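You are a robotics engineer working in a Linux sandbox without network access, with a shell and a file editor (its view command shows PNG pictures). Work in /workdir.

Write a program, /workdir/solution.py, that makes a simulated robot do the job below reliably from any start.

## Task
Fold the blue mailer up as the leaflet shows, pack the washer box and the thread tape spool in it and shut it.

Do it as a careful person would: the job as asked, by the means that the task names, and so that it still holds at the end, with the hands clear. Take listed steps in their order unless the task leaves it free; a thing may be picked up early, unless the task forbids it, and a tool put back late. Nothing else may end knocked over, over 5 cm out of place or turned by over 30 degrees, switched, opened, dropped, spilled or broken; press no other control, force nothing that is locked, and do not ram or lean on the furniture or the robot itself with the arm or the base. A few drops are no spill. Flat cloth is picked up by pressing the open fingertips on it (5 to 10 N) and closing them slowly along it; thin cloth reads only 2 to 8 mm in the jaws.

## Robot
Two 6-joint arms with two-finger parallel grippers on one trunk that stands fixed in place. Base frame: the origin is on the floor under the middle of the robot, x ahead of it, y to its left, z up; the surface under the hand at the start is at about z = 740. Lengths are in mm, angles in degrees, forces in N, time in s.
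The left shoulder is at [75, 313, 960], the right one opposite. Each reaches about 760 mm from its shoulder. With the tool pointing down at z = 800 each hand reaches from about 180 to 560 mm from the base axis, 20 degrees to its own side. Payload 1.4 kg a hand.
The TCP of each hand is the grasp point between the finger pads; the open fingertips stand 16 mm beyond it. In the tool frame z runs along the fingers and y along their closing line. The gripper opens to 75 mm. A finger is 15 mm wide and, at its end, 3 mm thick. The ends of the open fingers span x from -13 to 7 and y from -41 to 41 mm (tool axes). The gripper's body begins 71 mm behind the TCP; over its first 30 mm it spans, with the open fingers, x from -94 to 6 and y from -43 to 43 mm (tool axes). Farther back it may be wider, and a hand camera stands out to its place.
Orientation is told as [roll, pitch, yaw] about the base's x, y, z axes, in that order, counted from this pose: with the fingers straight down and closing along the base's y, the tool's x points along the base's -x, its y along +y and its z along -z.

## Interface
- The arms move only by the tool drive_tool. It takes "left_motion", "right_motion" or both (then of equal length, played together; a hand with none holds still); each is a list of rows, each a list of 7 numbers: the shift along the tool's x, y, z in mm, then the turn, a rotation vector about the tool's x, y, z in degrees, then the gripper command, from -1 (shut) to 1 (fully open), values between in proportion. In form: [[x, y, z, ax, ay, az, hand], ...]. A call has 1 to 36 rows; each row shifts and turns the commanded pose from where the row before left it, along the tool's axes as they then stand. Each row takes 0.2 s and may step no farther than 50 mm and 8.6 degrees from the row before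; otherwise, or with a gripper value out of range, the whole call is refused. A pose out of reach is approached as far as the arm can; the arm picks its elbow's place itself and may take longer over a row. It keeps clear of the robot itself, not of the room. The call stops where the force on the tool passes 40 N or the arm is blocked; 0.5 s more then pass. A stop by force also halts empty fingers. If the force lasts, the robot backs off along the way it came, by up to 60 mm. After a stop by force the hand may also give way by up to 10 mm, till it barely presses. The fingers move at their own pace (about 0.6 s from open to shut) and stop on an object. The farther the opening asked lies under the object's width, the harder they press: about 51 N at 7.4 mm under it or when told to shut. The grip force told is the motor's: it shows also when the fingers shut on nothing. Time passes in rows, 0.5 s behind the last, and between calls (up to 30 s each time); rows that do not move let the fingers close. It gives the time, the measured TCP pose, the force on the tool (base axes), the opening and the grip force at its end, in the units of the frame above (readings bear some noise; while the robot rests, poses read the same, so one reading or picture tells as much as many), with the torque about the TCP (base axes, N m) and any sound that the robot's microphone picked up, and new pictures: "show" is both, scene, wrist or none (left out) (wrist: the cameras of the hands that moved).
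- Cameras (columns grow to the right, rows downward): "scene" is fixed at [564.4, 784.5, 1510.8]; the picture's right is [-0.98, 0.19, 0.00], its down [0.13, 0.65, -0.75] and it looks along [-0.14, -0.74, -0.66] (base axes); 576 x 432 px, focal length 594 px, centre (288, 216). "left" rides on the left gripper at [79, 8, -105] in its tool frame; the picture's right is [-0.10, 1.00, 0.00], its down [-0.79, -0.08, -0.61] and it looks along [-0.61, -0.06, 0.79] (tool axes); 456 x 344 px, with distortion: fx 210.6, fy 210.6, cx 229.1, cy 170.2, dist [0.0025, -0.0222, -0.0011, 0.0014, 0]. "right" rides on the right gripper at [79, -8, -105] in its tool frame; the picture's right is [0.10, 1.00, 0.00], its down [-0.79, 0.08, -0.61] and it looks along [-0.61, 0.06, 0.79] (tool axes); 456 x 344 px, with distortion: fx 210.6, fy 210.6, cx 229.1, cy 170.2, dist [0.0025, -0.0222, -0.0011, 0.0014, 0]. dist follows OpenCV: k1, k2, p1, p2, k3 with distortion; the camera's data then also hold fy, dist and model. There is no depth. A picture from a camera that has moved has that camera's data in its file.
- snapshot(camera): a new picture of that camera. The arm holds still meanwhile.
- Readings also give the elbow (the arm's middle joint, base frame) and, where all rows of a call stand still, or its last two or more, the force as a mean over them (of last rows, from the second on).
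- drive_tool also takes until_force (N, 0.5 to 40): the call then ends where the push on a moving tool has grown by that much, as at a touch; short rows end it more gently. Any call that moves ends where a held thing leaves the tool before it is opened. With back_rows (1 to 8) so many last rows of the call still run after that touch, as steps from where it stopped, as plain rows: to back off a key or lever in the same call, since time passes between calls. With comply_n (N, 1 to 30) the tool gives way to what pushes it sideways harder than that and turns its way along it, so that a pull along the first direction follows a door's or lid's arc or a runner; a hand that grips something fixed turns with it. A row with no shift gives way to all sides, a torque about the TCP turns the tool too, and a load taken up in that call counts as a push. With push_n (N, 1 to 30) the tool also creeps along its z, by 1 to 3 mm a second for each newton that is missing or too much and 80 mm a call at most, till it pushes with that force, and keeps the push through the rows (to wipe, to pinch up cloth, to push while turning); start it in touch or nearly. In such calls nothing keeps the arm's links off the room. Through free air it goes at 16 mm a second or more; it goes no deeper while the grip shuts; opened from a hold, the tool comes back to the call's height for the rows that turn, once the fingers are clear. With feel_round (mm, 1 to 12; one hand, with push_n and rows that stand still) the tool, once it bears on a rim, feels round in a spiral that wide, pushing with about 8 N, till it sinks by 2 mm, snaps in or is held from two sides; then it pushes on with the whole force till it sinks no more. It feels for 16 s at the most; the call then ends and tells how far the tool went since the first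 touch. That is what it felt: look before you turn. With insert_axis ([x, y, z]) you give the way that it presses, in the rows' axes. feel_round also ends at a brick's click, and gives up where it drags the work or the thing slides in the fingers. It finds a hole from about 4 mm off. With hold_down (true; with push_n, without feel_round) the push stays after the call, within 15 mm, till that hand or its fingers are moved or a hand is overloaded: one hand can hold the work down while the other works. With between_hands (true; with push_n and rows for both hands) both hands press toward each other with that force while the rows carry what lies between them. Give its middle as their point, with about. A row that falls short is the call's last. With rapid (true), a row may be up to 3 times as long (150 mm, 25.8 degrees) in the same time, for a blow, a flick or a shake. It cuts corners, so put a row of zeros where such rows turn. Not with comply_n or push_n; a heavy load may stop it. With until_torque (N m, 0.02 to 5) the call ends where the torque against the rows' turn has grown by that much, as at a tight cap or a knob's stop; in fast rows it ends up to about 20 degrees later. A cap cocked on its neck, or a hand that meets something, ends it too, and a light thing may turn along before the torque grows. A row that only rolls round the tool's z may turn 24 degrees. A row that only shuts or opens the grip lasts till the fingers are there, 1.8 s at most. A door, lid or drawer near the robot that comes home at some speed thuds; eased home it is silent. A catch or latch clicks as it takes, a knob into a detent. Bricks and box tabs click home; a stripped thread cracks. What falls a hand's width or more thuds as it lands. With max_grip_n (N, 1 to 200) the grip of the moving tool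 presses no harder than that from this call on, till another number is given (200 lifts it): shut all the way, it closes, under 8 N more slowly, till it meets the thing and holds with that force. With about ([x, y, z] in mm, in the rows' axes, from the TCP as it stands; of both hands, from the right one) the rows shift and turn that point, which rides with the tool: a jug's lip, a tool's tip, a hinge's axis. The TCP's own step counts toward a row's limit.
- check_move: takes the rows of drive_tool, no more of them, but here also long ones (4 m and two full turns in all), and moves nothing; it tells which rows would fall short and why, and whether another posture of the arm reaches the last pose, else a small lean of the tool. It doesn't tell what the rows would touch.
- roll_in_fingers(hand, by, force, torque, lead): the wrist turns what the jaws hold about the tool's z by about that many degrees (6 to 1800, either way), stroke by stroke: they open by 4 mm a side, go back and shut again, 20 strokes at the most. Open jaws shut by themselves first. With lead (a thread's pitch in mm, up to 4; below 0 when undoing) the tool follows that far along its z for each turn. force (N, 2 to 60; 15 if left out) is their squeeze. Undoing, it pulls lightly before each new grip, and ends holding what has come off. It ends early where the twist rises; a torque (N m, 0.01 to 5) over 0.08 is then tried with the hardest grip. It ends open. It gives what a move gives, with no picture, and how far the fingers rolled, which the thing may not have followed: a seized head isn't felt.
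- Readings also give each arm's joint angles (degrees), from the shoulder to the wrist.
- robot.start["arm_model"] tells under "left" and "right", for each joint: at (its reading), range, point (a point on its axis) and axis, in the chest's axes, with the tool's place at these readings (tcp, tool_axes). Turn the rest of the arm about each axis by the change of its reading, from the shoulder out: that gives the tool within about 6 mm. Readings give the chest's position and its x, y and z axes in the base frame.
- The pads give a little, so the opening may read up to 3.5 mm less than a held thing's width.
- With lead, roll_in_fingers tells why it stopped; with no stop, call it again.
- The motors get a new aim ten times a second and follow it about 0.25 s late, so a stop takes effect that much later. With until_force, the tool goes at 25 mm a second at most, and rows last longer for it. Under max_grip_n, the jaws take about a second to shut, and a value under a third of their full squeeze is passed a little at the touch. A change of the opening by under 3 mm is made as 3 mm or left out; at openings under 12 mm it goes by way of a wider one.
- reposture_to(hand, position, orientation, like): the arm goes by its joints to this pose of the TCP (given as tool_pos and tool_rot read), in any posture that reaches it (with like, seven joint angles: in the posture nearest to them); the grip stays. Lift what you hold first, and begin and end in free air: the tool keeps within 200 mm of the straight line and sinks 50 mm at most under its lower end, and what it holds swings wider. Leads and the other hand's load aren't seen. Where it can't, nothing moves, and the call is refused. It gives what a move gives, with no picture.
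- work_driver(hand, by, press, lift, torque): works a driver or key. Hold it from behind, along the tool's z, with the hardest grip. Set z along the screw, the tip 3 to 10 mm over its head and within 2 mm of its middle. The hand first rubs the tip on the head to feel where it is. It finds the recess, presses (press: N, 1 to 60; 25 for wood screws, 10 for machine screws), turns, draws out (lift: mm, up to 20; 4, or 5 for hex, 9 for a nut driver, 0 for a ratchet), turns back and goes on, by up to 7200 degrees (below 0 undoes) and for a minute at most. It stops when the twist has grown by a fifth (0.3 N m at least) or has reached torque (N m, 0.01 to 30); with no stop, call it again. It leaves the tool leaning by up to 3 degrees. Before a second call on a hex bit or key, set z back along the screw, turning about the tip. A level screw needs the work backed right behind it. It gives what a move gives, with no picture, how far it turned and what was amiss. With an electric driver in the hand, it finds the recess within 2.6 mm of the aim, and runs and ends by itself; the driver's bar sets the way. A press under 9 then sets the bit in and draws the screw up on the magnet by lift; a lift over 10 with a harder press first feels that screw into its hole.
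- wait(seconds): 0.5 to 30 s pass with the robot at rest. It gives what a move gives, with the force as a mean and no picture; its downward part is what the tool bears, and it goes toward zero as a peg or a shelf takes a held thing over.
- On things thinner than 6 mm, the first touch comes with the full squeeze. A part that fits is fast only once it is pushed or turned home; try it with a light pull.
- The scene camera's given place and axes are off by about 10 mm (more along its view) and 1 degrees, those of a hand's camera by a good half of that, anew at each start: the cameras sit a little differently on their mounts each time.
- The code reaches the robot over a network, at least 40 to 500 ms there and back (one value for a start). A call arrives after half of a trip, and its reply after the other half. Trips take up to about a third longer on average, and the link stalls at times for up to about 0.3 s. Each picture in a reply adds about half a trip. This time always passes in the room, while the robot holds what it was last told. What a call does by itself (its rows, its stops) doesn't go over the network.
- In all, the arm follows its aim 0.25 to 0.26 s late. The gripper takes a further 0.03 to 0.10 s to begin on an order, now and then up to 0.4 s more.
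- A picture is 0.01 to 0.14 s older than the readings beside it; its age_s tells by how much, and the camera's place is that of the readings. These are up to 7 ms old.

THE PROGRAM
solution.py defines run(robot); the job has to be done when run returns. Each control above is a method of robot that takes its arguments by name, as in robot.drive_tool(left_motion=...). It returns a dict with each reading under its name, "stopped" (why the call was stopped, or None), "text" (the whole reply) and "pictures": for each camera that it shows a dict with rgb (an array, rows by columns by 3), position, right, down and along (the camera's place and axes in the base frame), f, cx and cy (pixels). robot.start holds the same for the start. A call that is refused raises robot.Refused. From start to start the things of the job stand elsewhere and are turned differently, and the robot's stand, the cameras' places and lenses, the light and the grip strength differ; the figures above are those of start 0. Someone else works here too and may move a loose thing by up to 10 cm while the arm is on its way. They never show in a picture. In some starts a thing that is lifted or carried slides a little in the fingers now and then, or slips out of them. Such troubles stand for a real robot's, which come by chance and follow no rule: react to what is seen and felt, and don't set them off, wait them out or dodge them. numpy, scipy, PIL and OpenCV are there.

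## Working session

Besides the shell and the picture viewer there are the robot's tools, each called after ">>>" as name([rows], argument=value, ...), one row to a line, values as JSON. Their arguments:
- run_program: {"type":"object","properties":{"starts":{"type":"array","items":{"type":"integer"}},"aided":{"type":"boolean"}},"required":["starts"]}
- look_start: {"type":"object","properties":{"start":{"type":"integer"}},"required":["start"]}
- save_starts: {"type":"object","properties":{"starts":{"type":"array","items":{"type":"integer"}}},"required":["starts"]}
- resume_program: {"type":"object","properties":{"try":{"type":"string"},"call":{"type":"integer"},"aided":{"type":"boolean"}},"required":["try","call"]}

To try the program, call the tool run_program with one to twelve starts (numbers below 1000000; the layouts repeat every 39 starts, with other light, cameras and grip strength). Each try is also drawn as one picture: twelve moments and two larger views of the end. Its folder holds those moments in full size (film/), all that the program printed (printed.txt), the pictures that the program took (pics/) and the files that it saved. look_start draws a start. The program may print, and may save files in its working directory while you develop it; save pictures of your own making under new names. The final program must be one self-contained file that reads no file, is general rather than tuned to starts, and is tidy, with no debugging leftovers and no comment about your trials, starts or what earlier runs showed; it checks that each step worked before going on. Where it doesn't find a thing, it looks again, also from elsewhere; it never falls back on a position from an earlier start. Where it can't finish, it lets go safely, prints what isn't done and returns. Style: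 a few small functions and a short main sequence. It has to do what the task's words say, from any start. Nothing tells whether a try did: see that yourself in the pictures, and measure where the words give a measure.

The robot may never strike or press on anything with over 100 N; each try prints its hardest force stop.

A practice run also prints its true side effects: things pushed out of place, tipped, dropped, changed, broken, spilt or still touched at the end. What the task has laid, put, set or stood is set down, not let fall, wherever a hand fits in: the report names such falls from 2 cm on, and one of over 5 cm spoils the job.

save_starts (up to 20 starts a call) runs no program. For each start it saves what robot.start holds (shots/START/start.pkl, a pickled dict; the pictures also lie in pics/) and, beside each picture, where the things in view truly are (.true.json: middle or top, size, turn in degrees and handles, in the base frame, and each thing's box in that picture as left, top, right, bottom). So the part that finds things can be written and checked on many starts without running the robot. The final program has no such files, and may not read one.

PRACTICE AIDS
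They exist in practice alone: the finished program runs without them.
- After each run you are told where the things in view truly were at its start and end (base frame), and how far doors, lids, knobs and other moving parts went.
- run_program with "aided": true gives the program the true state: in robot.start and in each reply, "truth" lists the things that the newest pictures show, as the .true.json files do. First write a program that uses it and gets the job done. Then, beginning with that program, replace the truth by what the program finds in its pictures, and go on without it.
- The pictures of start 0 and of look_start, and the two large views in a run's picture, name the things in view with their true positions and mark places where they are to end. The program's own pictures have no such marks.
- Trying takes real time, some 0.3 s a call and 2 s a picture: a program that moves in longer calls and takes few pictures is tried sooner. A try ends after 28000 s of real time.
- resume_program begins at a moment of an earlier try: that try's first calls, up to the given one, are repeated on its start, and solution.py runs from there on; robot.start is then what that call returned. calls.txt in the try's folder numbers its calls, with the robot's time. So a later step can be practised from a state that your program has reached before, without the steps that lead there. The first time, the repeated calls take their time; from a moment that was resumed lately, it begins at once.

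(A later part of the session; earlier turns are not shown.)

```bash
cd /workdir/src; cat cell.py model.py; cat dev.py
```

```text
# ---------------------------------------------------------------- the robot at work

class Trouble(Exception):
    """A step has gone wrong."""


def check(condition, otherwise):
    if not condition:
        raise Trouble(otherwise)


def sided(box, side):
    """The mailer's frame, mirrored so that x points to this side."""
    return box @ np.diag([side, 1, 1, 1])


def home(box, side):
    """Where a hand waits beside the mailer, and sees all of it."""
    return aim(sided(box, side), [190, -50, 150], [.62, -.2, .75], [0, -1, 0], 75, pace=40)


class Cell:
    """The robot, and what it knows of the table and the things on it."""

    def __init__(self, robot):
        self.robot, self.arms = robot, {side: Arm(side, robot.start) for side in NAME}
        self.angles, self.goods, self.sights, self.lays = dict.fromkeys(PANELS, 0), {}, [], []
        self.clicked, self.tries, self.free_half = False, 0, 1
        self.box = self.table = self.bench = self.edge_pose = self.turning = self.holder = self.grip = self.held = None

    def listen(self, reply):
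        self.clicked |= "click" in str(reply.get("heard"))
        return reply

    def take_in(self, reply):
        self.listen(reply)
        for arm in self.arms.values():
            arm.read(reply)
        if self.holder:
            self.box = flat(*place(self.arms[self.holder].pose() @ self.grip))

    def play(self, legs, options):
        """Drives the arms along legs, each an aim for either or both. Gives those left over if a call ends early."""
        rows, owners, held = {side: [] for side in legs[0]}, [], {side: arm.aim for side, arm in self.arms.items()}
        for index, leg in enumerate(legs):
            owners += [index] * max(self.arms[side].count(each) for side, each in leg.items())
            for side, each in leg.items():
                rows[side] += self.arms[side].rows(each, owners.count(index))
        for first in range(0, len(owners), 36):
            motions = {NAME[side] + "_motion": each[first:first + 36] for side, each in rows.items()}
            reply = self.robot.drive_tool(**motions, **options)
            self.take_in(reply)
            stop, row = reply["stopped"], re.search(r"(?:stopped in|the arm can:) row (\d+)", reply["text"])
            if stop or row:
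                legs = legs[owners[first + (int(row[1]) - 1 if row else 0)]:]
                legs = [{**held, **leg} for leg in legs] if stop else legs
                for side, each in legs[0].items():
                    self.arms[side].restart(each.gap)
                check(not stop or "left the tool" in stop, stop)
                near = all(norm(self.arms[side].pose() - each.pose) < 15 for side, each in legs[0].items())
                return legs[1:] if near and not stop else legs
        return []

    def move(self, ways, **options):
        """Takes the hands through their lists of aims, in step with each other."""
        count = max(map(len, ways.values()))
        legs = [{side: way[min(i, len(way) - 1)] for side, way in ways.items()} for i in range(count)]
        for _ in range(7):
            legs, options = self.play(legs, options), {}
            if not legs:
                return
        raise Trouble("a hand can't get to its place")

    def go(self, side, *aims, **options):
        self.move({side: aims}, **options)

    def rest(self, ways):
        """Takes the hands along these ways to their waiting places."""
        self.move({side: [*way, home(self.bench, side)] for side, way in ways.items()})
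        for side in ways:
            self.arms[side].restart(75, self.arms[side].lead)

    def wait(self, seconds):
        self.take_in(self.robot.wait(seconds=seconds))

    def hold(self, side):
        """From now on the mailer goes with this hand, or with none."""
        self.holder = side
        if side:
            self.grip, self.held = inv(self.arms[side].pose()) @ self.box, self.arms[side].aim

    def work(self, *aims):
        """Moves the free hand while the holding one bears up against its push."""
        def braced(each):
            point, level = each.pose[:3, 3], each.load[:3] * [1, 1, 0]
            _, back, up = apply(inv(self.box), point)
            lever = self.box[:3, 1] * (back - HALF_DEPTH) * (up > 80)
            torque = np.cross(point - self.held.pose[:3, 3], level) + np.cross(lever, each.load[:3] - level)
            return Aim(self.held.pose, self.held.gap, self.held.load - np.r_[level, torque], each.pace)
        self.move({-self.holder: aims, self.holder: [braced(each) for each in aims]})

    def view(self, side):
        time.sleep(.3)      # a picture is older than its readings, so the arm has to have come to rest
        reply = self.listen(self.robot.snapshot(camera=NAME[side]))
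        return View(self.arms[side], self.arms[-side], reply["pictures"][NAME[side]])

    def tour(self, F, stations):
        """Both hands' views from these stations, each a point and the directions of wrist and camera."""
        views = []
        for station in stations:
            self.move({side: [aim(F @ np.diag([side, 1, 1, 1]), *station, 75, pace=45)] for side in NAME})
            views += [self.view(side) for side in NAME]
        return views

    def see_blank(self, views):
        """Finds the flat blank in these views, and learns the arms' errors from all that has been seen of it."""
        pose = search_mailer(views, self.box, {}, ())[0]
        self.sights.append([sight(view, pose) for view in views])
        self.lays = calibrate(self.arms, self.sights, self.lays + [pose])
        self.box, self.table = self.lays[-1], Table([view for view, *_ in self.sights[0]], self.lays[0])

    def look(self, *guesses):
        """Finds the mailer and its angles with the free hands' cameras, given likely angles of the worked creases."""
        views, worked = [self.view(side) for side in NAME if side != self.holder], guesses[0] if guesses else {}
        found = [search_mailer(views, self.box, {**self.angles, **guess}, worked) for guess in guesses or [{}]]
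        pose, angles, _ = min(found, key=lambda each: each[2])
        doubts = {crease: 3 for crease in PANELS if crease != "floor"} | dict.fromkeys(worked, 15)
        self.box, self.angles = fit_mailer(views, pose, angles, doubts)
        self.hold(self.holder)
        return views


# ---------------------------------------------------------------- the mailer
# Its frame lies under the middle of the floor panel, with x to the right and y toward the lid.
# A wall is 1 (back) or -1 (front).

THICK, HALF_WIDTH, HALF_DEPTH, HEIGHT, LID_DEPTH = 3.0, 88.2, 53.9, 58.0, 104.7
WALL = {1: "back", -1: "front"}


def mirrored(points):
    return [(-x, y) for x, y in points[::-1]]


def build_panels():
    """name -> (parent, point on the crease, crease axis, outline), in the flat blank's frame.
    The floor's own angle tells how far it is swung up from the table about the back crease."""
    panels = {"floor": (None, (0, 53.9), (-1, 0), [(88.2, -53.9), (88.2, 53.9), (-88.2, 53.9), (-88.2, -53.9)])}
    across = {
        "front": ("floor", -53.9, [(0.1, -100.9), (5.5, -102.4), (9.5, -106.4), (11, -111.9), (85, -111.9),
                                   (85, -53.9)]),
        "back": ("floor", 53.9, [(85, 53.9), (85, 111.9)]),
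        "lid": ("back", 111.9, [(77, 111.9), (77, 216.6)]),
        "flap": ("lid", 216.6, [(73, 216.6), (73, 244), (71, 254), (65.4, 262.4), (57, 268), (47, 270)]),
    }
    ear = [(85, 57.5), (131, 57.5), (134.6, 61), (134.6, 94), (110, 108), (85, 110)]
    sides = {
        "outer": ("floor", 88.2, [(88.2, -54.5), (146.2, -54.5), (146.2, 54.5), (88.2, 54.5)]),
        "top": ("outer", 146.2, [(146.2, -51), (153.2, -51), (153.2, 51), (146.2, 51)]),
        "inner": ("top", 153.2, [(153.2, -51), (208, -48), (208, 48), (153.2, 51)]),
        "front ear": ("front", 85, [(x, -y) for x, y in ear[::-1]]),
        "back ear": ("back", 85, ear),
        "wing": ("lid", 77, [(77, 114), (87, 117), (97, 123), (108, 133), (118, 146), (126, 160), (126, 193),
                             (77, 210)]),
    }
    for name, (parent, y, half) in across.items():
        panels[name] = parent, (0, y), (np.sign(y), 0), half + mirrored(half)
    for side, (name, (parent, x, outline)) in product(NAME, sides.items()):
        panels[named(side, name)] = (named(side, parent) if parent in sides else parent, (side * x, 0),
                                     (0, -side), outline if side > 0 else mirrored(outline))
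    return panels


def named(side, part):
    return f"{NAME[side]} {part}"


def panel_at(points):
    """Which panel, counted from 1, lies at these points of the flat blank."""
    i = np.clip(np.nan_to_num(points[..., :2]) * 2 + 600, 0, 1199).round().astype(int)
    return LAYOUT[i[..., 1], i[..., 0]]


def build_rims():
    """The panels' outlines in short pieces: each piece's panel, its two ends and its outward normal."""
    layout, pieces = np.zeros((1200, 1200), np.uint8), []
    for index, (*_, outline) in enumerate(PANELS.values()):
        corners = np.c_[outline, np.zeros(len(outline))]
        cv2.fillPoly(layout, [np.int32(corners[:, :2] * 2 + 600.5)], index + 1)
        for a, b in zip(corners, np.roll(corners, -1, 0)):
            line = np.linspace(a, b, int(norm(b - a) / 9) + 2)
            pieces += [(index, p, q, np.cross(unit(b - a), UP)) for p, q in zip(line, line[1:])]
    return layout, *map(np.array, zip(*pieces))


PANELS = build_panels()
LAYOUT, RIM_PANEL, RIM_START, RIM_END, RIM_NORMAL = build_rims()
RIM_CORNERS = np.stack([RIM_START, RIM_END, RIM_END + THICK * UP, RIM_START + THICK * UP], 1)
RIM_IS_CUT = panel_at((RIM_START + RIM_END) / 2 + RIM_NORMAL) == 0


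def panel_frames(angles):
    """Where each panel's flat coordinates lie in the mailer's frame, at these crease angles."""
    frames = {None: np.eye(4)}
    for name, (parent, point, axis, _) in PANELS.items():
        frames[name] = frames[parent] @ hinge([*point, THICK / 2], [*axis, 0], angles.get(name, 0))
    return np.array([frames[name] for name in PANELS])


# ================================================================ dev harness
import pickle, os, io, glob, time, sys, traceback
np.set_printoptions(precision=1, suppress=True, linewidth=220)
G_ = globals()
class Pk(pickle.Pickler):
    def persistent_id(s, o):
        if isinstance(o, type) and G_.get(o.__name__) is o and o.__name__ in ('Cell', 'Arm', 'Aim', 'View', 'Table'): return o.__name__
        if isinstance(o, Good): return 'good%d' % GOODS.index(o)
        if isinstance(o, Spy): return 'robot'
class Upk(pickle.Unpickler):
    def persistent_load(s, k): return GOODS[int(k[4:])] if k.startswith('good') else None if k == 'robot' else G_[k]
def dump(o, f):
    with open(f, 'wb') as h: Pk(h).dump(o)
def load(f): return Upk(open(f, 'rb')).load()
def _vs(s):
    d = {k: v for k, v in s.__dict__.items() if k not in ('known', 'blue', 'rgb')}
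    if '_png' not in d: d['_png'] = s._png = cv2.imencode('.png', s.rgb)[1].tobytes()
    return d
def _vl(s, d): s.__dict__.update(d); s.rgb = cv2.imdecode(np.frombuffer(d['_png'], np.uint8), 1)
View.__getstate__, View.__setstate__ = _vs, _vl
def log(*a):
    with open('log.txt', 'a') as f: print(*a, file=f)
def tname(n):
    n = n.replace('blue mailer ', '').replace('wall top', 'top').replace(' wall', '').replace('lid wing', 'wing')
    return 'flap' if 'flap' in n else n
def sh(n): return n.replace('right ', 'R').replace('left ', 'L').replace('front ear', 'fe').replace('back ear', 'be').replace('outer', 'o').replace('inner', 'i').replace('top', 't').replace('wing', 'w')
class Spy:
    def __init__(s, r, n=0, true=None): s.r, s.start, s.n, s.last, s.lastn, s.true, s.fresh = r, r.start, n, r.start, n, true or {}, set(); s.note(r.start)
    def note(s, rep):
        for t in rep.get('truth') or []: s.true[tname(t['name'])] = t; s.fresh.add(tname(t['name']))
    def __getattr__(s, k):
        if k == 'Refused': return s.r.Refused
        def f(**kw):
            rep = getattr(s.r, k)(**kw); s.n += 1; s.note(rep)
            if 'left_tool_pos' in rep: s.last, s.lastn = rep, s.n
            for l in rep['text'].split('\n'):
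                if l and not l.startswith(('time_s', 'left_', 'right_', 'chest', 'left joints', 'right joints', 'stops so far')) and (k != 'snapshot' or 'heard' in l): log('    TEXT', s.n, l[:170])
            return rep
        return f
def truth_line(c):
    T = c.robot.true
    if 'blue mailer' not in T: return ''
    m = T['blue mailer']
    return 'true %s %s t%s ' % (m['centre'], m['yaw'], m['tilt']) + ' '.join('%s=%.0f%s' % (sh(k), T[k]['now'], '' if k in c.robot.fresh else '?') for k in PANELS if k in T and abs(T[k].get('now', 0)) > 3)
def wrap(cls, name, after=None, before=None):
    f = getattr(cls, name)
    def g(s, *a, **k):
        b = before(s, *a, **k) if before else None
        try: return f(s, *a, **k)
        finally:
            if after: after(s, b, *a, **k)
    setattr(cls, name, g)
def caller():
    f = sys._getframe(2)
    while f.f_code.co_name in ('g', 'go', 'rest', 'move', 'caller', 'moved', 'tour', 'brace'): f = f.f_back
    return '%s:%d' % (f.f_code.co_name, f.f_lineno)
def moved(c, b, ways, **k):
    M = c.box if c.box is not None else np.eye(4); out = []
    for side in ways:
        a = c.arms[side]; T, W = inv(M) @ a.pose(), inv(M) @ a.aim.pose
        out.append('%s p%s e%s o%.1f' % (a.name[0], T[:3, 3].round(), (T - W)[:3, 3], a.opening))
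    log('  #%d %s t%.0f' % (c.robot.n, caller(), c.robot.last['time_s']), ' | '.join(out))
    if caller().split(':')[0] in PEEK or caller() in PEEK:
        c.robot.fresh = set()
        for side in ways: c.view(side)
        log('       ', truth_line(c))
def viewed(f):
    def g(c, side):
        v = f(c, side); dump(v, 'v%03d.pkl' % c.robot.n); return v
    return g
def before_look(c, *a, **k):
    if not (a and isinstance(a[0], list)): c.robot.fresh = set()
    return dict(box=c.box, angles=dict(c.angles), n=c.robot.n, holder=c.holder, t=time.process_time())
def looked(c, b, *a, **k):
    log('  LOOK %d %s cpu %.1f est %s' % (c.robot.n, caller(), time.process_time() - b['t'], place(c.box)), ' '.join('%s=%.0f' % (sh(k), v) for k, v in c.angles.items() if abs(v) > 3))
    log('       ', truth_line(c))
    if not (a and isinstance(a[0], list)): dump(dict(b, end=c.robot.n, args=a, true=c.robot.true, fresh=c.robot.fresh, box2=c.box, angles2=c.angles), 'look%03d.pkl' % c.robot.n)
    else: log('        edge %.0f %.0f' % (np.degrees(np.arctan2(*c.table.inward[1::-1])), c.table.edge), 'goal', None if c.edge_pose is None else place(c.edge_pose), 'errors', c.arms[-1].errors, c.arms[1].errors)
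PEEK = ()
Cell.view = viewed(Cell.view)
wrap(Cell, 'move', moved); wrap(Cell, 'look', looked, before_look); wrap(Cell, 'see_blank', looked, before_look)
def sig(r): return np.r_[r['time_s'] / 3, r['left_tool_pos'], r['right_tool_pos'], r['left_tool_rot'], r['right_tool_rot']]
def dev_run(robot, steps, upto=None):
    first = None
    if robot.start['time_s'] > 1:
        fs = sorted(glob.glob('/workdir/runs/*/sig_*.npy'))[::-1]; f = min(fs, key=lambda f: norm(np.load(f) - sig(robot.start)).round(0))
        d = load(f.replace('sig_', 'st_').replace('.npy', '.pkl')); cell = d['cell']; cell.robot = Spy(robot, d['n'], d['true']); cell.__dict__.setdefault('clicked', False); first = d['name']
        log('resumed', f, norm(np.load(f) - sig(robot.start)))
    else: cell = Cell(Spy(robot))
    for name, step, *args in steps:
        if first and name != first: continue
        first = None; r = cell.robot
        if r.lastn:
            key = '%03d_%s' % (r.lastn, name.replace(' ', '-')); dump(dict(cell=cell, n=r.lastn, name=name, true=r.true), 'st_%s.pkl' % key); np.save('sig_%s.npy' % key, sig(r.last))
        if name == upto: break
        log('== %s (call %d)' % (name, r.lastn))
        try: DO(cell, step, *args)
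        except Exception as e:
            log('FAILED', name, traceback.format_exc(limit=-3) if not isinstance(e, Trouble) else e); print('FAILED', name, e)
            r.fresh = set(); [cell.view(s) for s in NAME]; log('       ', truth_line(cell)); break
    log('end', cell.robot.last['time_s'], 'cpu %.0f' % time.process_time())
def DO(cell, step, *args):
    def logged(cell, *a):
        try: step(cell, *a)
        except Exception as e: log('TROUBLE', step.__name__, e); print('TROUBLE', step.__name__, e); raise
    m = attempt(cell, logged, *args)
    if m: raise m
SPLIT = ()
def splitting(f):
    def g(c, ways, **k):
        who = caller()
        if who.split(':')[0] not in SPLIT and who not in SPLIT: return f(c, ways, **k)
        for i in range(max(map(len, ways.values()))):
            f(c, {s: [w[min(i, len(w) - 1)]] for s, w in ways.items()}, **k); k = {}
            c.robot.fresh = set(); ims = [c.robot.snapshot(camera='scene')['pictures']['scene']['rgb']] + [c.robot.snapshot(camera=NAME[s])['pictures'][NAME[s]]['rgb'] for s in (-1, 1)]
            cv2.imwrite('s%03d.png' % (c.robot.n - 3), np.hstack([cv2.resize(i, (576, 432)) for i in ims])[..., ::-1]); log('       ', truth_line(c))
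    return g
Cell.move = splitting(Cell.move)
_fg = find_good
def find_good(views, good, table, frames):
    p = _fg(views, good, table, frames)
    if len(views) == 1 and sys._getframe(1).f_code.co_name == 'pick':
        log('  CLOSE', good.name[:6], None if p is None else (inv(views[0].arm.aim.pose) @ p)[:3, 3])
    return p
```

```bash
cd /workdir/src; cat vision.py
```

```text
# ---------------------------------------------------------------- vision

def shrunk(image, factor):
    return cv2.resize(image, None, fx=1 / factor, fy=1 / factor, interpolation=cv2.INTER_AREA)


def grown(mask, by):
    disc = cv2.getStructuringElement(cv2.MORPH_ELLIPSE, (2 * by + 1, 2 * by + 1))
    return cv2.dilate(np.uint8(mask), disc) > 0


def regrown(mask, *amounts):
    """The mask grown, or shrunk where an amount is below zero, by each amount in turn."""
    for by in amounts:
        mask = grown(mask, by) if by > 0 else ~grown(~mask, -by)
    return mask


class View:
    """A hand's picture, rid of distortion."""

    def __init__(self, arm, other, picture):
        self.arm, self.gap, self.other = arm, arm.opening, copy(other)
        self.q = inverse(arm.side, camera_frame(picture) @ inv(arm.told_mount))
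        self.K = np.array([[picture["f"], 0, picture["cx"]], [0, picture["fy"], picture["cy"]], [0, 0, 1]])
        self.rgb = cv2.undistort(picture["rgb"], self.K, np.array(picture["dist"]))

    @cached_property
    def known(self):
        """The pixels that neither a hand nor the dark robot covers."""
        to_camera = inv(self.pose()) @ self.other.pose()
        hands = [apply(inv(self.arm.mount), part) for part in finger_parts(self.gap) + HAND[:1]]
        hands += [apply(to_camera, part) for part in finger_parts(self.other.opening) + HAND]
        dark = (self.rgb.max(2) < 60) & (self.tint(2, 0) < self.arm.cast - .25) & (self.tint(1, 0) < .2)
        hidden = (self.paint(hands) > 0) | (cv2.blur(np.float32(dark), (5, 5)) > .7) | ~self.rgb.any(2)
        return np.float32(~grown(hidden, 4))

    @cached_property
    def blue(self):
        return self.matte(self.tint(2, 0) > self.arm.cast - .18)

    def tint(self, a, b):
        """By what share one colour channel outweighs another."""
        rgb = cv2.GaussianBlur(np.float32(self.rgb), (0, 0), .6)
        return (rgb[..., a] - rgb[..., b]) / (rgb[..., a] + rgb[..., b] + 6)

    def matte(self, mask):
        """The mask with soft edges, where the colour is a mixture of the colours on either side."""
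        def around(core):
            core = np.float32(core)[..., None]
            return cv2.GaussianBlur(rgb * core, (0, 0), 1.5) / (cv2.GaussianBlur(core, (0, 0), 1.5)[..., None] + 1e-9)
        rgb = np.float32(self.rgb)
        inner, outer = around(mask), around(~grown(mask, 1) | ~mask & regrown(mask, 1, -2))
        share = ((rgb - outer) * (inner - outer)).sum(2) / (((inner - outer) ** 2).sum(2) + 1)
        return np.float32(np.where(grown(mask, 2) & grown(~mask, 1), np.clip(share, 0, 1), mask))

    def pose(self):
        return self.arm.pose(self.q) @ frame(turn(self.arm.errors[12:], 1)) @ self.arm.mount

    def pixels(self, points, zoom=1):
        """Where points in the camera's frame show."""
        rays = points[..., :2] / np.maximum(points[..., 2:], 8)
        return (rays * self.K.diagonal()[:2] + self.K[:2, 2] + .5) * zoom - .5

    def canvas(self, zoom):
        return np.zeros(np.int32(np.array(self.rgb.shape[:2]) * zoom), np.uint8)

    def paint(self, solids, zoom=1):
        """The silhouette of convex sets of points in the camera's frame."""
        image = self.canvas(zoom)
        for solid in solids:
            if solid[:, 2].max() > 8:
                cv2.fillPoly(image, [cv2.convexHull(np.int32(self.pixels(solid, zoom) * 16))], 255, shift=4)
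        return image

    def paint_mailer(self, frames, zoom=1):
        """Where panels, placed in the camera's frame, would show blue: on their faces, but not on cut edges."""
        own = frames[RIM_PANEL]
        corners = RIM_CORNERS @ own[:, :3, :3].transpose(0, 2, 1) + own[:, None, :3, 3]
        pixels, image = np.int32(self.pixels(corners, zoom) * 16), self.canvas(zoom)
        middles, back = corners.mean(1), inv(frames)
        ahead, facing = middles[:, 2] > 8, np.einsum("nij,nj,ni->n", own[:, :3, :3], RIM_NORMAL, middles) < 0
        for index in set(RIM_PANEL[ahead]):
            cv2.fillPoly(image, [pixels[RIM_PANEL == index, 3 if back[index, 2, 3] > THICK / 2 else 0]], 255, shift=4)
        cuts = np.flatnonzero(RIM_IS_CUT & ahead & facing)
        rays, eye = middles[cuts] @ back[:, :3, :3].transpose(0, 2, 1), back[:, None, :3, 3]
        reach, panels = (THICK / 2 - eye[..., 2]) / (rays[..., 2] + 1e-9), np.arange(len(frames))[:, None]
        hides = (reach > 0) & (reach < .99) & (panel_at(eye + reach[..., None] * rays) == panels + 1)
        cv2.fillPoly(image, pixels[cuts[~(hides & (panels != RIM_PANEL[cuts])).any(0)]], 0, shift=4)
        return image

    def point_at(self, pixel, height):
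        """The point at this height over the table that shows at this pixel."""
        camera = self.pose()
        ray = camera[:3, :3] @ inv(self.K) @ [*pixel, 1]
        return camera[:3, 3] + ray * (TABLE + height - camera[2, 3]) / min(ray[2], -.01)

    def from_above(self, image, height=0):
        """An image of this view as it maps onto the table's grid."""
        points = apply(inv(self.pose()), GRID + height * UP)
        mapped = cv2.remap(np.float32(image), np.float32(self.pixels(points)), None, cv2.INTER_LINEAR)
        return mapped * (points[..., 2] > 8)


def align(scenes, spread, step, blurs):
    """The parameters, expected within spread of zero, with which painted images match seen ones best, and the
    information that the images give on them. A scene is a seen image, where it is known, a function that paints
    it and the parameters that this takes. A step moves the painted edges by about a pixel."""
    v, prior = np.zeros(len(spread)), np.diag(np.power(spread, -2.))
    for blur in blurs:
        information, pull = np.zeros_like(prior), -prior @ v
        for seen, known, paint, used in scenes:
            def painted(change=0):
                return shrunk(paint((v + change)[used], 4 / blur), 4) * weight / 255

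            def soft(image):
                return cv2.GaussianBlur(image, (0, 0), 1).ravel()
            weight = shrunk(known, blur)
            miss = soft(shrunk(seen * known, blur) - painted())
            J = np.array([soft(painted(h) - painted(-h)) / h.sum() / 2 for h in np.diag(step)[used] * blur / 2])
            weighted = J * .5 * min(blur, 3) ** 3 / (1 + (miss / .35) ** 2) ** 2
            information[np.ix_(used, used)] += weighted @ J.T
            pull[used] += weighted @ miss
        v = v + np.linalg.solve(information + prior, pull)
    return v, information


def find_mount(views):
    """Where the camera truly sits on the hand, from the open fingers, which are dark in all these views."""
    view, light = views[0], np.float32(np.max([v.rgb.max(2) for v in views], 0))
    parts, mount = finger_parts(view.gap)[:-2], view.arm.mount
    around, within = (f(cv2.blur(light, (2, 2)), np.ones((7, 7))) for f in (cv2.dilate, cv2.erode))
    dark = np.where(around - within > 60, np.clip((around - light) / (around - within + 1), 0, 1), light < 110)
    known = grown(view.paint([apply(inv(mount), part) for part in parts[:-4]]), 22)
    known[int(len(known) * .62):] = False

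    def paint(v, zoom):
        return view.paint([apply(inv(mount @ twist(v)), part) for part in parts], zoom)
    v, _ = align([(np.float32(dark), np.float32(known), paint, range(6))], [5, 5, 5, .5, .5, .5],
                 [.7, .7, 1.5, .3, .3, .8], (8, 8, 8, 4, 4, 2, 2, 1, 1, 1))
    return mount @ twist(v)


def search_mailer(views, pose, likely, creases):
    """The mailer's rough pose, the rough angles of these creases and their mismatch, by ever smaller trials.
    It takes a clearly better match to bring a crease far from its likely angle."""
    scenes, angles = [(view, inv(view.pose()), shrunk(view.blue, 2), shrunk(view.known, 2)) for view in views], likely

    def mismatch(pose, angles):
        frames, doubt = pose @ panel_frames(angles), sum(min(abs(angles[c] - likely[c]) / 130, .3) for c in creases)
        return (1 + doubt) * np.mean([(known * (seen - view.paint_mailer(to_camera @ frames, .5) / 255) ** 2).sum()
                                      for view, to_camera, seen, known in scenes])
    moves = np.vstack([np.zeros(3), np.eye(3), -np.eye(3)])
    for step in [40] * 5 + [20] * 5 + [10] * 4 + [5] * 3:
        poses = [pose @ twist(step * np.array([x, y, 0, 0, 0, yaw / 3])) for x, y, yaw in moves]
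        pose = min(poses, key=lambda each: mismatch(each, angles) + step * (each is not poses[0]))
    for step, crease in product((40, 20, 10), creases):
        tries = [{**angles, crease: np.clip(angles[crease] + d * step, 0, 135)} for d in (0, -2, -1, 1, 2)]
        angles = min(tries, key=lambda each: mismatch(pose, each))
    return pose, angles, mismatch(pose, angles)


def agreement(view, painted, seen):
    """The share of the painted and the nearby seen pixels that coincide."""
    painted = painted > 127
    both, either = seen * painted, np.maximum(seen, painted) * grown(painted, 10)
    return (view.known * both).sum() / ((view.known * either).sum() + 20)


def fit_mailer(views, pose, angles, doubts):
    """The mailer's pose on the table and its crease angles, of which those in doubts may be off by so much."""
    n = 3 + len(doubts)

    def state(v):
        return pose @ twist([*v[:2], 0, 0, 0, v[2]]), {**angles, **{c: angles[c] + d for c, d in zip(doubts, v[3:])}}

    def scene(index, view):
        def paint(v, zoom):
            placed, bent = state(v)
            return view.paint_mailer(twist(v[n:]) @ to_camera @ placed @ panel_frames(bent), zoom)
        to_camera = inv(view.pose())
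        return view.blue, view.known, paint, np.r_[:n, n + 6 * index:n + 6 * index + 6]
    v, _ = align([scene(*each) for each in enumerate(views)],
                 [30, 30, 12, *doubts.values()] + [1, 1, 1, .25, .25, .25] * len(views),
                 [1.5, 1.5, .7] + [2] * len(doubts) + [1.5, 1.5, 3, .3, .3, .7] * len(views), (8, 8, 8, 4, 4, 2, 2, 1))
    return state(v)


def sight(view, pose):
    """The view, the flat blank's frame as the camera sees it, and the weight of that."""
    seen, frames = inv(view.pose()) @ pose, panel_frames({})
    scene = view.blue, view.known, lambda v, zoom: view.paint_mailer(seen @ twist(v) @ frames, zoom), range(6)
    v, information = align([scene], [20, 20, 10, 2.5, 2.5, 4], [1.2, 1.2, 1.5, .6, .6, .5],
                           (8, 8, 8, 8, 4, 4, 2, 2, 1, 1))
    doubt = 1.5 * inv(information + 1e-4 * np.eye(6)) + np.diag([1, 1, 1, .2, .2, .2]) ** 2
    return view, seen @ twist(v), np.linalg.cholesky(inv(doubt)).T


ERROR_SPREAD = np.array([.4, 1, 1, 2, .8, 2.5, 3, 3, 3, .3, .7, .2, .3, .3, .3])      # joints, stand, camera's turn


def calibrate(arms, groups, poses):
    """Sets the arms' errors so that the sights of each group agree on where the blank lay, and gives these poses."""
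    def misses(v):
        arms[1].errors, arms[-1].errors = v[:15], v[15:30]
        return np.ravel([weight @ untwist(inv(view.pose() @ seen) @ flat(*lay))
                         for group, lay in zip(groups, v[30:].reshape(-1, 3)) for view, seen, weight in group])
    v = np.concatenate([arms[1].errors, arms[-1].errors, *map(place, poses)])
    prior, miss = np.diag([*ERROR_SPREAD ** -2] * 2 + [1e-6] * (len(v) - 30)), misses(v)
    J = np.array([misses(v + h) - miss for h in np.eye(len(v)) / 10]) * 10
    for usual in (3000, 300, 100, 30, 20, 20, 20):
        weighted = J / np.repeat(1 + ((miss.reshape(-1, 6) ** 2).sum(1) / usual) ** 2, 6)
        v = v - np.linalg.solve(weighted @ J.T + prior, weighted @ miss + prior @ v)
        miss = misses(v)
    return [flat(*lay) for lay in v[30:].reshape(-1, 3)]


# ---------------------------------------------------------------- the table, as a grid of cells

CELL = 4
GRID = np.dstack([*np.mgrid[60:860:CELL, -640:760:CELL], np.full((200, 350), TABLE)])


def mosaic(views, images, height=0):
    """The mean of these views' images on the table's grid, and where any of them knows the table."""
    weights = [v.from_above(v.known, height) / norm(GRID - v.pose()[:3, 3], axis=2) ** 4 for v in views]
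    total = sum(weights)
    return sum(w * v.from_above(i, height) for w, v, i in zip(weights, views, images)) / (total + 1e-20), total > 0


def footprint(pose):
    """The cells that the flat blank covers at this pose."""
    return panel_at(apply(inv(pose), GRID)) > 0


def find_blank(views):
    """The rough pose of the flat blank, by its outline in the views' blue, or None."""
    blue, known = mosaic(views, [v.blue for v in views])
    around = np.dstack([*np.mgrid[-280:281:CELL, -280:281:CELL], np.zeros((141, 141))])
    best = (0, None)
    for yaw in range(-180, 180, 4):
        shape = np.float32(panel_at(around @ turn(UP, yaw)) > 0)
        score = cv2.filter2D(np.float32((2 * blue - 1) * known), -1, shape / shape.sum(), borderType=0)
        best = max(best, (score.max(), flat(*GRID.reshape(-1, 3)[score.argmax(), :2], yaw)), key=lambda b: b[0])
    return best[1] if best[0] > .35 else None


def wood(view, ring):
    """How much each pixel looks like the table's top in this ring of cells, which is yellower than the floor."""
    _, green, blue = cv2.split(cv2.blur(np.float32(view.rgb), (3, 3)))
    yellow, tint = green - blue, view.tint(1, 2)
    seen = ring & (view.from_above(view.known) > .9) & (view.from_above(yellow) > 15)
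    if seen.sum() < 400:
        return None
    level, hue = (np.percentile(view.from_above(image)[seen], 65) for image in (yellow, tint))
    return np.clip(yellow / level * 2.5 - 1.1, 0, 1) * (tint < hue + .08)


class Table:
    """The table's near edge, and how far each cell lies from any edge or large thing."""

    def __init__(self, views, blank):
        under = grown(footprint(blank), 3)
        tops = {view: top for view in views if (top := wood(view, grown(under, 25) & ~under)) is not None}
        bare, yellow = mosaic(tops, tops.values())[0] > .4, mosaic(views, [view.tint(1, 2) for view in views])[0]
        cloth = regrown(yellow > np.median(yellow[bare]) + .06, 4, -13, 11)
        free = regrown(under | bare, -2, 13, -11) & ~cloth
        self.room = CELL * cv2.distanceTransform(np.uint8(free), cv2.DIST_L2, 5)
        for _ in range(2):
            top, known = mosaic(tops, tops.values())
            used = known & ~under & (norm(GRID - blank[:3, 3], axis=2) < 520)
            self.inward, self.edge = max(self.edges(GRID[used], top[used]), key=lambda edge: edge[0])[1:]
            tops = {view: top for view, top in tops.items() if self.depth(view.pose()[:3, 3]) > 0} or tops

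    @staticmethod
    def edges(points, top):
        """For each direction, the sharpest step from no table to table along it."""
        for heading in range(-80, 81):
            inward = np.array([cos(heading), sin(heading), 0])
            bins = np.int32(np.clip(points @ inward / CELL, 0, 150))
            sums, counts = (np.convolve(np.bincount(bins, w, 151), np.ones(5), "valid") for w in (top, None))
            steps = (sums[5:] / (counts[5:] + 60) + (counts[:-5] - sums[:-5]) / (counts[:-5] + 60))[10:120]
            yield steps.max(), inward, (steps.argmax() + 15) * CELL

    def depth(self, points):
        """How far points lie within the near edge."""
        return np.asarray(points) @ self.inward - self.edge

    def room_at(self, points):
        cells = np.round((np.asarray(points)[..., :2] - GRID[0, 0, :2]) / CELL)
        return self.room[tuple(np.int32(np.clip(cells, 0, np.array(self.room.shape) - 1)).T)]


# ---------------------------------------------------------------- the goods

class Good:
    """A thing to pack: its outline and height, the width at which it is gripped, by how much at least
    its hue differs from the mailer's, and which pixels of a view have its colour."""

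    def __init__(self, name, outline, height, width, hue, shows):
        self.name, self.height, self.width, self.hue, self.shows = name, height, width, hue, shows
        self.solid, self.round = np.array([(x, y, z) for x, y in outline for z in (0, height)]), len(outline) > 9


GOODS = (Good("thread tape spool", [(26 * cos(a), 26 * sin(a)) for a in range(0, 360, 15)], 16, 52, .05,
              lambda view: (view.blue > .5) & (view.tint(2, 1) > .08)),
         Good("washer box", list(product((-32.5, 0, 32.5), (-22.5, 0, 22.5))), 18, 45, -.15,
              lambda view: (view.tint(1, 0) > .08) & (view.tint(1, 2) > 0)))


def fit_good(view, good, point, unknown):
    """How well the good's outline fits what stands out from the wood near this point, and its pose then."""
    def paint(pose, zoom=1):
        return view.paint([apply(inv(view.pose()) @ pose, good.solid)], zoom)
    pose, warmth = flat(*point[:2], 0), view.tint(0, 2)
    cool = (warmth < np.percentile(warmth[grown(paint(pose), 25) & ~unknown], 75) - .11) & ~unknown
    seen = view.matte(cool | regrown(cool * view.known, 6, -6))
    turns = [frame(turn(UP, yaw)) for yaw in range(0, 180, 180 if good.round else 15)]
    shifts = [frame(p=[x, y, 0]) for x, y in product((0, -7, 7), repeat=2)]
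    for moves in (shifts, turns) * 2:
        pose = max((pose @ move for move in moves), key=lambda each: agreement(view, paint(each), seen))
    scene = seen, view.known * ~unknown, lambda v, zoom: paint(pose @ twist([*v[:3], 0, 0, v[3]]), zoom), range(4)
    v, _ = align([scene], [15, 15, 2, .1 if good.round else 15], [1.5, 1.5, 1.5, 3], (4, 4, 4, 2, 2, 2, 1, 1))
    pose = pose @ twist([*v[:3], 0, 0, v[3]])
    return agreement(view, paint(pose), seen), pose


def find_good(views, good, table, frames):
    """The good's pose on the table, beside the mailer whose panels lie at these frames, or None."""
    blobs = []
    for view in views:
        mailer = grown(view.paint_mailer(inv(view.pose()) @ frames), 5)
        coloured = grown(good.shows(view) * view.known * ~mailer, 2)
        _, _, stats, middles = cv2.connectedComponentsWithStats(np.uint8(coloured))
        for area, middle in zip(stats[1:, 4], middles[1:]):
            point = view.point_at(middle, good.height - 4)
            if 500 < area * (norm(point - view.pose()[:3, 3]) / view.K[0, 0]) ** 2 < 9000 and table.room_at(point) > 8:
                blobs.append((area, view, point, mailer))
    for _, view, point, mailer in sorted(blobs, key=lambda blob: -blob[0])[:8]:
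        fit, pose = fit_good(view, good, point, mailer)
        if fit > .72:
            return flat(*place(pose))
    return None


def find_inside(views, good, box):
    """Where in the open box the good lies, in the box's frame, or None."""
    points, shares = apply(inv(box), GRID), []
    for view in views:
        hue = view.tint(2, 1)
        odd = (hue - np.median(hue[view.blue * view.known > .9])) / good.hue > 1
        within = view.from_above(odd, good.height + THICK) * (abs(points[..., :2]) < [70, 46]).all(2)
        shares.append(cv2.blur(within, (11, 11)))
    share = np.max(shares, 0)
    return points.reshape(-1, 3)[share.argmax()] if share.max() > .5 else None
```

```bash
cd /workdir/src; sed -n 560,900p steps.py
```

```text
def pick(cell, good, tilts):
    """Takes the good with the left hand, after a last look from close by, and lifts it a little. Gives the tilt."""
    pose, tilt, slope = reach_over(cell, good, tilts)
    cell.go(-1, *(grasp(pose, tilt, slope).backed(distance) for distance in (100, 45)))
    if (seen := find_good([cell.view(-1)], good, cell.table, cell.box @ panel_frames(cell.angles))) is not None:
        *shift, yaw = place(inv(pose) @ seen)
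        check(norm(shift) < 30 and (good.round or abs(sin(yaw)) < .3), f"the {good.name} has moved")
        pose = frame(pose[:3, :3], seen[:3, 3])
    around, closed = grasp(pose, tilt, slope, force=1, pace=5), grasp(pose, tilt, slope, gap=0)
    cell.go(-1, around.backed(38, 10), around.backed(14, 10), around)
    cell.go(-1, grasp(pose, tilt, slope, gap=0, force=1), closed, closed, closed,
            grasp(pose, tilt, gap=0).shifted(LIFT * UP, 15), max_grip_n=25)
    check(holds(cell, good), f"the {good.name} wasn't caught")
    return tilt


def holds(cell, good):
    return -6 < cell.arms[-1].opening - good.width < 4


def carry(cell, good, tilt, *poses):
    cell.go(-1, *(grasp(pose, tilt, gap=0, pace=25) for pose in poses))
    check(holds(cell, good), f"the {good.name} has slipped out")


def put(cell, good, tilt, pose):
    """Sets the good down at this pose and lets go."""
    cell.go(-1, grasp(frame(p=12 * UP) @ pose, tilt, gap=0, pace=12), grasp(pose, tilt, gap=0, force=1.5, pace=4))
    check(holds(cell, good), f"the {good.name} has slipped out")
    free = grasp(pose, tilt, gap=good.width + 7)
    cell.go(-1, free, free, free.backed(20, 10), free.backed(45), free.backed(45).shifted(60 * UP), max_grip_n=200)


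def swept_points(cell):
    """The points that the blank passes on its way to the edge and on to the bench, those where the hands work,
    and those that will lie behind the lid."""
    lays = [cell.box, *route(cell.box, cell.edge_pose, cell.turning)]
    carried = [flat(*each) for each in np.linspace(place(cell.edge_pose), place(yawed(cell.bench, 24)), 6)]
    carried += [yawed(cell.bench, yaw) for yaw in (12, 0, -10)]
    hands = apply(cell.bench, list(product(range(-280, 281, 40), range(-100, 121, 44), [0])))
    rims = [rim_points(each, {}) for each in lays] + [rim_points(each, {"back": 45}) for each in carried]
    return np.vstack([hands, *rims, apply(cell.bench, [[-80, y, 0] for y in range(120, 401, 20)])])


def clear_way(cell, good):
    """Moves the good aside if it lies in the blank's way or couldn't be packed from where it is."""
    def suits(pose, margin):
        return (norm((swept - pose[:3, 3])[:, :2], axis=1).min() > 45 + 2 * margin
                and choose_grasp(cell, good, pose, folded, TILTS)[0] > margin)
    swept, folded = swept_points(cell), rim_points(cell.bench, FOLDED)
    if cell.goods[good] is None:
        seek(cell, good, [])
    if suits(cell.goods[good], 3):
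        return
    spots = GRID[::5, ::5][(cell.table.room[::5, ::5] > 55) & (norm(GRID[::5, ::5] - shoulder(-1), axis=2) < 720)]
    poses = [flat(*spot[:2], np.degrees(np.arctan2(*toward_left_arm(spot)[1::-1])))
             for spot in sorted(spots, key=lambda spot: norm(spot - cell.goods[good][:3, 3]))
             if all(norm(spot - other.mean(0)) > 95 for other in other_goods(cell, good))]
    pose = next((pose for margin in (8, 3, 0) for pose in poses if suits(pose, margin)), None)
    check(pose is not None, f"there is no room for the {good.name}")
    tilt = pick(cell, good, [tilt for tilt in (18, *TILTS) if leeway(-1, grasp(pose, tilt).pose) > 0] or TILTS)
    carry(cell, good, tilt, frame(p=LIFT * UP) @ pose)
    put(cell, good, tilt, pose)
    cell.goods[good] = pose


def carry_in(cell, good):
    """Carries the good round the lid's wing and over the left side, and sets it on the floor's free half."""
    def at(*point):
        return cell.box @ frame(turn(UP, -90), point)
    back_to_bench(cell)
    cell.go(-1, beside_lid(cell.box))
    tilt = pick(cell, good, TILTS)
    start = apply(inv(cell.box), cell.goods[good][:3, 3])
    carry(cell, good, tilt, at(-205, np.clip(start[1], 0, 110), LIFT), at(-205, -5, LIFT))
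    cell.look()
    x, y = 31 * cell.free_half, tilt - 29
    carry(cell, good, tilt, at(-150, -5, 72), at(x, -5, 72), at(x, y, 62))
    put(cell, good, tilt, at(x, y, 3))
    cell.rest({-1: [cell.arms[-1].aim.shifted(-130 * cell.box[:3, 0] - 20 * cell.box[:3, 1])]})


def pack(cell, good):
    """Puts the good in the box, unless it has slipped into it already."""
    spot = find_inside(cell.look(), good, cell.box) if cell.tries else None
    if spot is None:
        carry_in(cell, good)
        spot = find_inside(cell.look(), good, cell.box)
    check(spot is not None, f"the {good.name} isn't in the box")
    cell.goods[good], cell.free_half = None, -1 if spot[0] > 0 else 1


# ---------------------------------------------------------------- the lid

LID_CREASE = np.array([0, HALF_DEPTH, HEIGHT + THICK / 2])


def lidded(box, side, lean):
    """The lid's frame, like a wall's, at this lean from the vertical."""
    return walled(box @ frame(p=HEIGHT * UP), side, 1, 90 + lean)


def flapped(box, side, lean, bend):
    return lidded(box, side, lean) @ frame(turn([-1, 0, 0], bend), LID_DEPTH * UP)


def lean_of_lid(cell):
    return cell.angles["back"] + cell.angles["lid"] - 90


def take_lid(cell, side):
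    """One hand holds the box by the lid, from the side, across the wing that is still flat."""
    def grip(lean, gap=0, press=0):
        return aim(lidded(cell.box, side, lean), [59, 0, 28], tilted(65), -UP, gap, force=[0, 0, -press])
    if cell.holder != side:
        around = grip(lean_of_lid(cell), 56)
        cell.go(side, around.backed(125, 40), around, around.opened(0), grip(0, press=3), grip(0, press=3))
        check(pinches_card(cell, side), "the lid wasn't caught")
        cell.angles["lid"] = 90 - cell.angles["back"]
        cell.hold(side)
        cell.look()


def take_flap(cell, side):
    """One hand holds the box by the folded flap."""
    F = flapped(cell.box, side, lean_of_lid(cell), cell.angles["flap"])
    around = aim(F, [44, 0, 22], tilted(45), [1, 0, 0], 40)
    pressed = Aim(around.pose, 0, np.r_[-5 * UP, 0, 0, 0], around.pace)
    cell.go(side, around.backed(70, 40), around, around.opened(0), pressed, pressed)
    check(pinches_card(cell, side), "the flap wasn't caught")
    cell.hold(side)
    cell.look()


def fold_wing(cell, side):
    """One finger sweeps the wing inward; the other gets behind the lid, and both squeeze the wing on."""
    def sweep(angle, gap=0, force=0, clear=0, out=31):
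        normal = np.array([-sin(angle), cos(angle), 0])
        point = [77 + out * cos(angle), out * sin(angle), np.interp(angle, [90, 150], [48, 38])]
        point = point - (clear + np.interp(angle, [0, 80, 100], [5.5, 4.5, 1.5])) * normal
        wrist = tilted(65) + [0, np.interp(angle, [0, 60, 95, 135], [.14, .25, .25, .05]), 0]
        return aim(lidded(cell.box, side, lean_of_lid(cell)), point, wrist, -UP, gap, [0, -1, 0],
                   force * np.clip(1 - rest / (angle + 1), 0, 1) * normal * [1, angle < 100, 0], pace=14)
    wing = named(side, "wing")
    rest = cell.angles[wing]
    before, after = sweep(0, clear=14, out=35), sweep(85, 42, clear=6, out=26)
    cell.work(before.backed(50, 40), before, sweep(20, 0, .9, out=35), sweep(40, 0, 1.7, out=35))
    cell.work(sweep(60, 0, 2.4, out=33), sweep(78, 46, 3.1))
    cell.work(sweep(95, 46, 3.5), sweep(115, 39, 3.2), sweep(135, 28, 2.1))
    cell.work(sweep(150, 19), sweep(160, 14))
    cell.wait(6)
    cell.work(sweep(150, 17, out=26), sweep(130, 26, 1, out=26), sweep(110, 36, out=26), after, after.backed(45))
    cell.rest({side: []})
    cell.look({wing: 92})
    check(cell.angles[wing] > 86, "a wing doesn't stay in")


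def fold_first_wing(cell):
    back_to_bench(cell)
    take_lid(cell, -1)
    fold_wing(cell, 1)


def poke_flap(cell, angle, force=0, clear=0, pace=10):
    """The right hand's closed fingertips behind the flap, which is bent by this angle."""
    normal, out = np.array([0, cos(angle), -sin(angle)]), np.interp(angle, [50, 100], [44, 37])
    point = [25, out * sin(angle), LID_DEPTH + out * cos(angle)] - (5 + clear) * normal
    wrist = tilted(np.interp(angle, [0, 90], [36, 24])) + [0, .12, 0]
    return aim(lidded(cell.box, 1, lean_of_lid(cell)), point, wrist, [1, 0, 0],
               force=force * np.array([0, cos(angle - 18), -sin(angle - 18)]), pace=pace)


def push_flap_over(cell):
    """Pushes the flap on in small steps, the harder the more the fingertips lag."""
    reached, force = 10, 3
    for _ in range(14):
        goal = min(reached + 15, 104)
        cell.work(poke_flap(cell, goal, force))
        _, ahead, up = apply(inv(lidded(cell.box, 1, lean_of_lid(cell))), cell.arms[1].pose()[:3, 3])
        reached = np.degrees(np.arctan2(ahead, up - LID_DEPTH)) + 7
        force = np.clip(force + (goal - reached) / 8, 3, 10)
        if reached > 100:
            return


def fold_flap(cell):
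    """Pokes the flap over, only so far that it still springs against the front wall when shut."""
    take_lid(cell, -1)
    before = poke_flap(cell, 0, clear=16, pace=20)
    cell.work(before.backed(55, 40), before, poke_flap(cell, 10, 1.5))
    push_flap_over(cell)
    cell.wait(4)
    after = poke_flap(cell, 55, clear=8)
    cell.work(poke_flap(cell, 80, 2), after, after.backed(50))
    cell.rest({1: []})
    cell.look({"flap": 62})
    check(cell.angles["flap"] > 45, "the flap doesn't stay bent")


def fold_second_wing(cell):
    if cell.holder:
        let_go(cell, -1, 125, 36)
        cell.look()
    take_flap(cell, 1)
    fold_wing(cell, -1)
    let_go(cell, 1, gap=36)
    cell.look()


def straddle(box, lean, bend, force, loose=0):
    """The right hand astride the crease between lid and flap, with a finger on each."""
    front = apply(flapped(np.eye(4), 1, lean, bend), [0, -1.5, 33])
    gap = apply(lidded(np.eye(4), 1, lean), [0, -1.5, (front[2] - 60) / cos(lean)])[1] - front[1]
    return aim(box, front, tilted(np.interp(lean, [0, 26], [32, 12])), [1, 0, 0], gap + loose, [0, 1, 0],
               [0, -force / 10, -force], pace=12)


def wedged(cell):
    """The lid's lean and the flap's bend, as the places of the fingertips on them tell."""
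    arm = cell.arms[1]
    tips = apply(inv(cell.box) @ arm.pose(), [[3, s * arm.opening / 2, 0] for s in (1, -1)]) - LID_CREASE
    front, rear = sorted(tips, key=lambda tip: tip[1])
    lean = np.degrees(np.arctan2(-rear[1], rear[2])) + 1
    _, back, up = turn([1, 0, 0], -lean) @ front
    return lean, np.degrees(np.arctan2(-back, up - LID_DEPTH)) + 5


def tighten_wedge(cell, least):
    """Squeezes the flap toward the lid till it will pass behind the front wall, but not till it loses its spring."""
    for _ in range(4):
        (lean, bend), here = wedged(cell), cell.arms[1].aim
        check(cell.angles["flap"] > 97 and abs(lean - lean_of_lid(cell)) < 9, "the flap has slipped from the fingers")
        if bend > least:
            return
        cell.go(1, Aim(here.pose, here.gap - max(3, (least + 5 - bend) / 2.5), here.load, 4))
        cell.look({"lid": cell.angles["lid"], "flap": 116})
    raise Trouble("the flap doesn't bend far enough")


def tuck_flap(cell):
    """Wedges flap and lid between the fingers, and turns the hand about the lid's crease till the flap is in."""
    def at(lean, *grip):
        return straddle(cell.box @ hinge(LID_CREASE, [1, 0, 0], rest * (1 - lean / 48)), lean, *grip)
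    rest = max(lean_of_lid(cell) - 3, 0)
    over = at(0, cell.angles["flap"], 0, 14)
    cell.go(1, over.shifted(cell.box[:3, :3] @ [60, -30, 40], 40), over.backed(20, 25), over, at(6, 85, 2.2, 14),
            at(11, 100, 3.6, 10), at(16, 102, 4), at(26, 116, 4.7))
    cell.look({"lid": 24 + rest / 2, "flap": 110})
    for lean, least in ((46, 116), (72, 113)):
        tighten_wedge(cell, least)
        here, crease = cell.arms[1].aim, apply(cell.box, LID_CREASE)
        cell.go(1, *(Aim(hinge(crease, cell.box[:3, 0], angle) @ here.pose, here.gap, here.load, 12)
                     for angle in np.linspace(0, lean - lean_of_lid(cell), 4)[1:]))
        cell.look({"lid": lean, "flap": 120})
    check(lean_of_lid(cell) > 64 and cell.angles["flap"] > 95, "the flap hasn't gone in")


def shut(cell):
    """Tucks the flap in, presses the lid home and looks at it from low down."""
    def on_lid(lean, force=0, lift=0):
        point = apply(lidded(np.eye(4), 1, lean), [0, -1.5 - lift, 72])
        return aim(cell.box, point, [.15, .05, 1], [1, 0, 0], 66, [0, -1, 0], [0, 0, -force], [-33 * force, 0, 0], 12)
    if cell.tries:
        cell.look(*({"lid": lean, "flap": 80} for lean in (15, 45, 80)))
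    if lean_of_lid(cell) < 64:
        tuck_flap(cell)
    else:
        cell.go(1, on_lid(73, lift=40))
    cell.go(1, on_lid(73, 4))
    cell.go(1, on_lid(82, 5.5), on_lid(90, 7), on_lid(91, 9))
    cell.wait(12)
    cell.rest({1: [on_lid(90, 3), on_lid(90, lift=10), on_lid(90, lift=60)]})
    cell.go(1, aim(cell.box, [200, -40, 40], [.85, -.1, .5], [0, -1, 0], pace=30))
    cell.angles["flap"] = 88
    cell.look({"lid": 90})
    cell.rest({1: []})
    check(lean_of_lid(cell) > 85, "the lid doesn't stay shut")


# ---------------------------------------------------------------- the job

def get_clear(cell, side):
    """Lets go of what this hand holds, of a good only on the ground, and takes the hand back."""
    arm = cell.arms[side]
    here = arm.aim.opened(arm.aim.gap)
    if here.gap == 0 and arm.opening > 35:
        here = here.shifted((TABLE + 14 - here.pose[2, 3]) * UP, 10)
    slack = here.opened(min(arm.opening + 24, 75))
    if cell.bench is not None and norm(arm.pose() - home(cell.bench, side).pose) > 20:
        cell.go(side, here, slack, slack, slack.backed(60, 20), slack.backed(60).shifted(50 * UP), max_grip_n=200)
        cell.rest({side: []})


def attempt(cell, step, *args):
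    """Tries a step up to four times, with a new look after each mishap. Gives what went wrong at last, or None."""
    for cell.tries in range(4):
        try:
            if cell.tries and cell.bench is not None:
                cell.look()
            step(cell, *args)
            return None
        except Exception as trouble:
            mishap = trouble
        cell.hold(None)
        for side in (1, -1) * 2:
            with suppress(Trouble, cell.robot.Refused):
                get_clear(cell, side)
    return mishap


STEPS = [("finding the things", survey),
         *((f"clearing the {good.name} out of the way", clear_way, good) for good in GOODS),
         ("sliding the blank to the edge", slide_to_edge),
         ("measuring the arms", measure_arms),
         ("raising the front wall", crease_front),
         ("raising the back wall", crease_back),
         *((f"folding in the {named(side, WALL[wall])} ear", fold_ear, side, wall)
           for side, wall in product((1, -1), (-1, 1))),
         *((f"locking the {named(side, 'side')}", fold_side, side) for side in (-1, 1)),
         *((f"packing the {good.name}", pack, good) for good in GOODS),
         ("folding the right wing", fold_first_wing),
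         ("folding the flap", fold_flap),
         ("folding the left wing", fold_second_wing),
         ("shutting the lid", shut)]


def run(robot):
    cell = Cell(robot)
    for index, (name, *step) in enumerate(STEPS):
        if mishap := attempt(cell, *step):
            print(f"Gave up {name}: {mishap}. Not done: {', '.join(name for name, *_ in STEPS[index:])}.")
            return
    print("The mailer is folded, packed and shut.")
```

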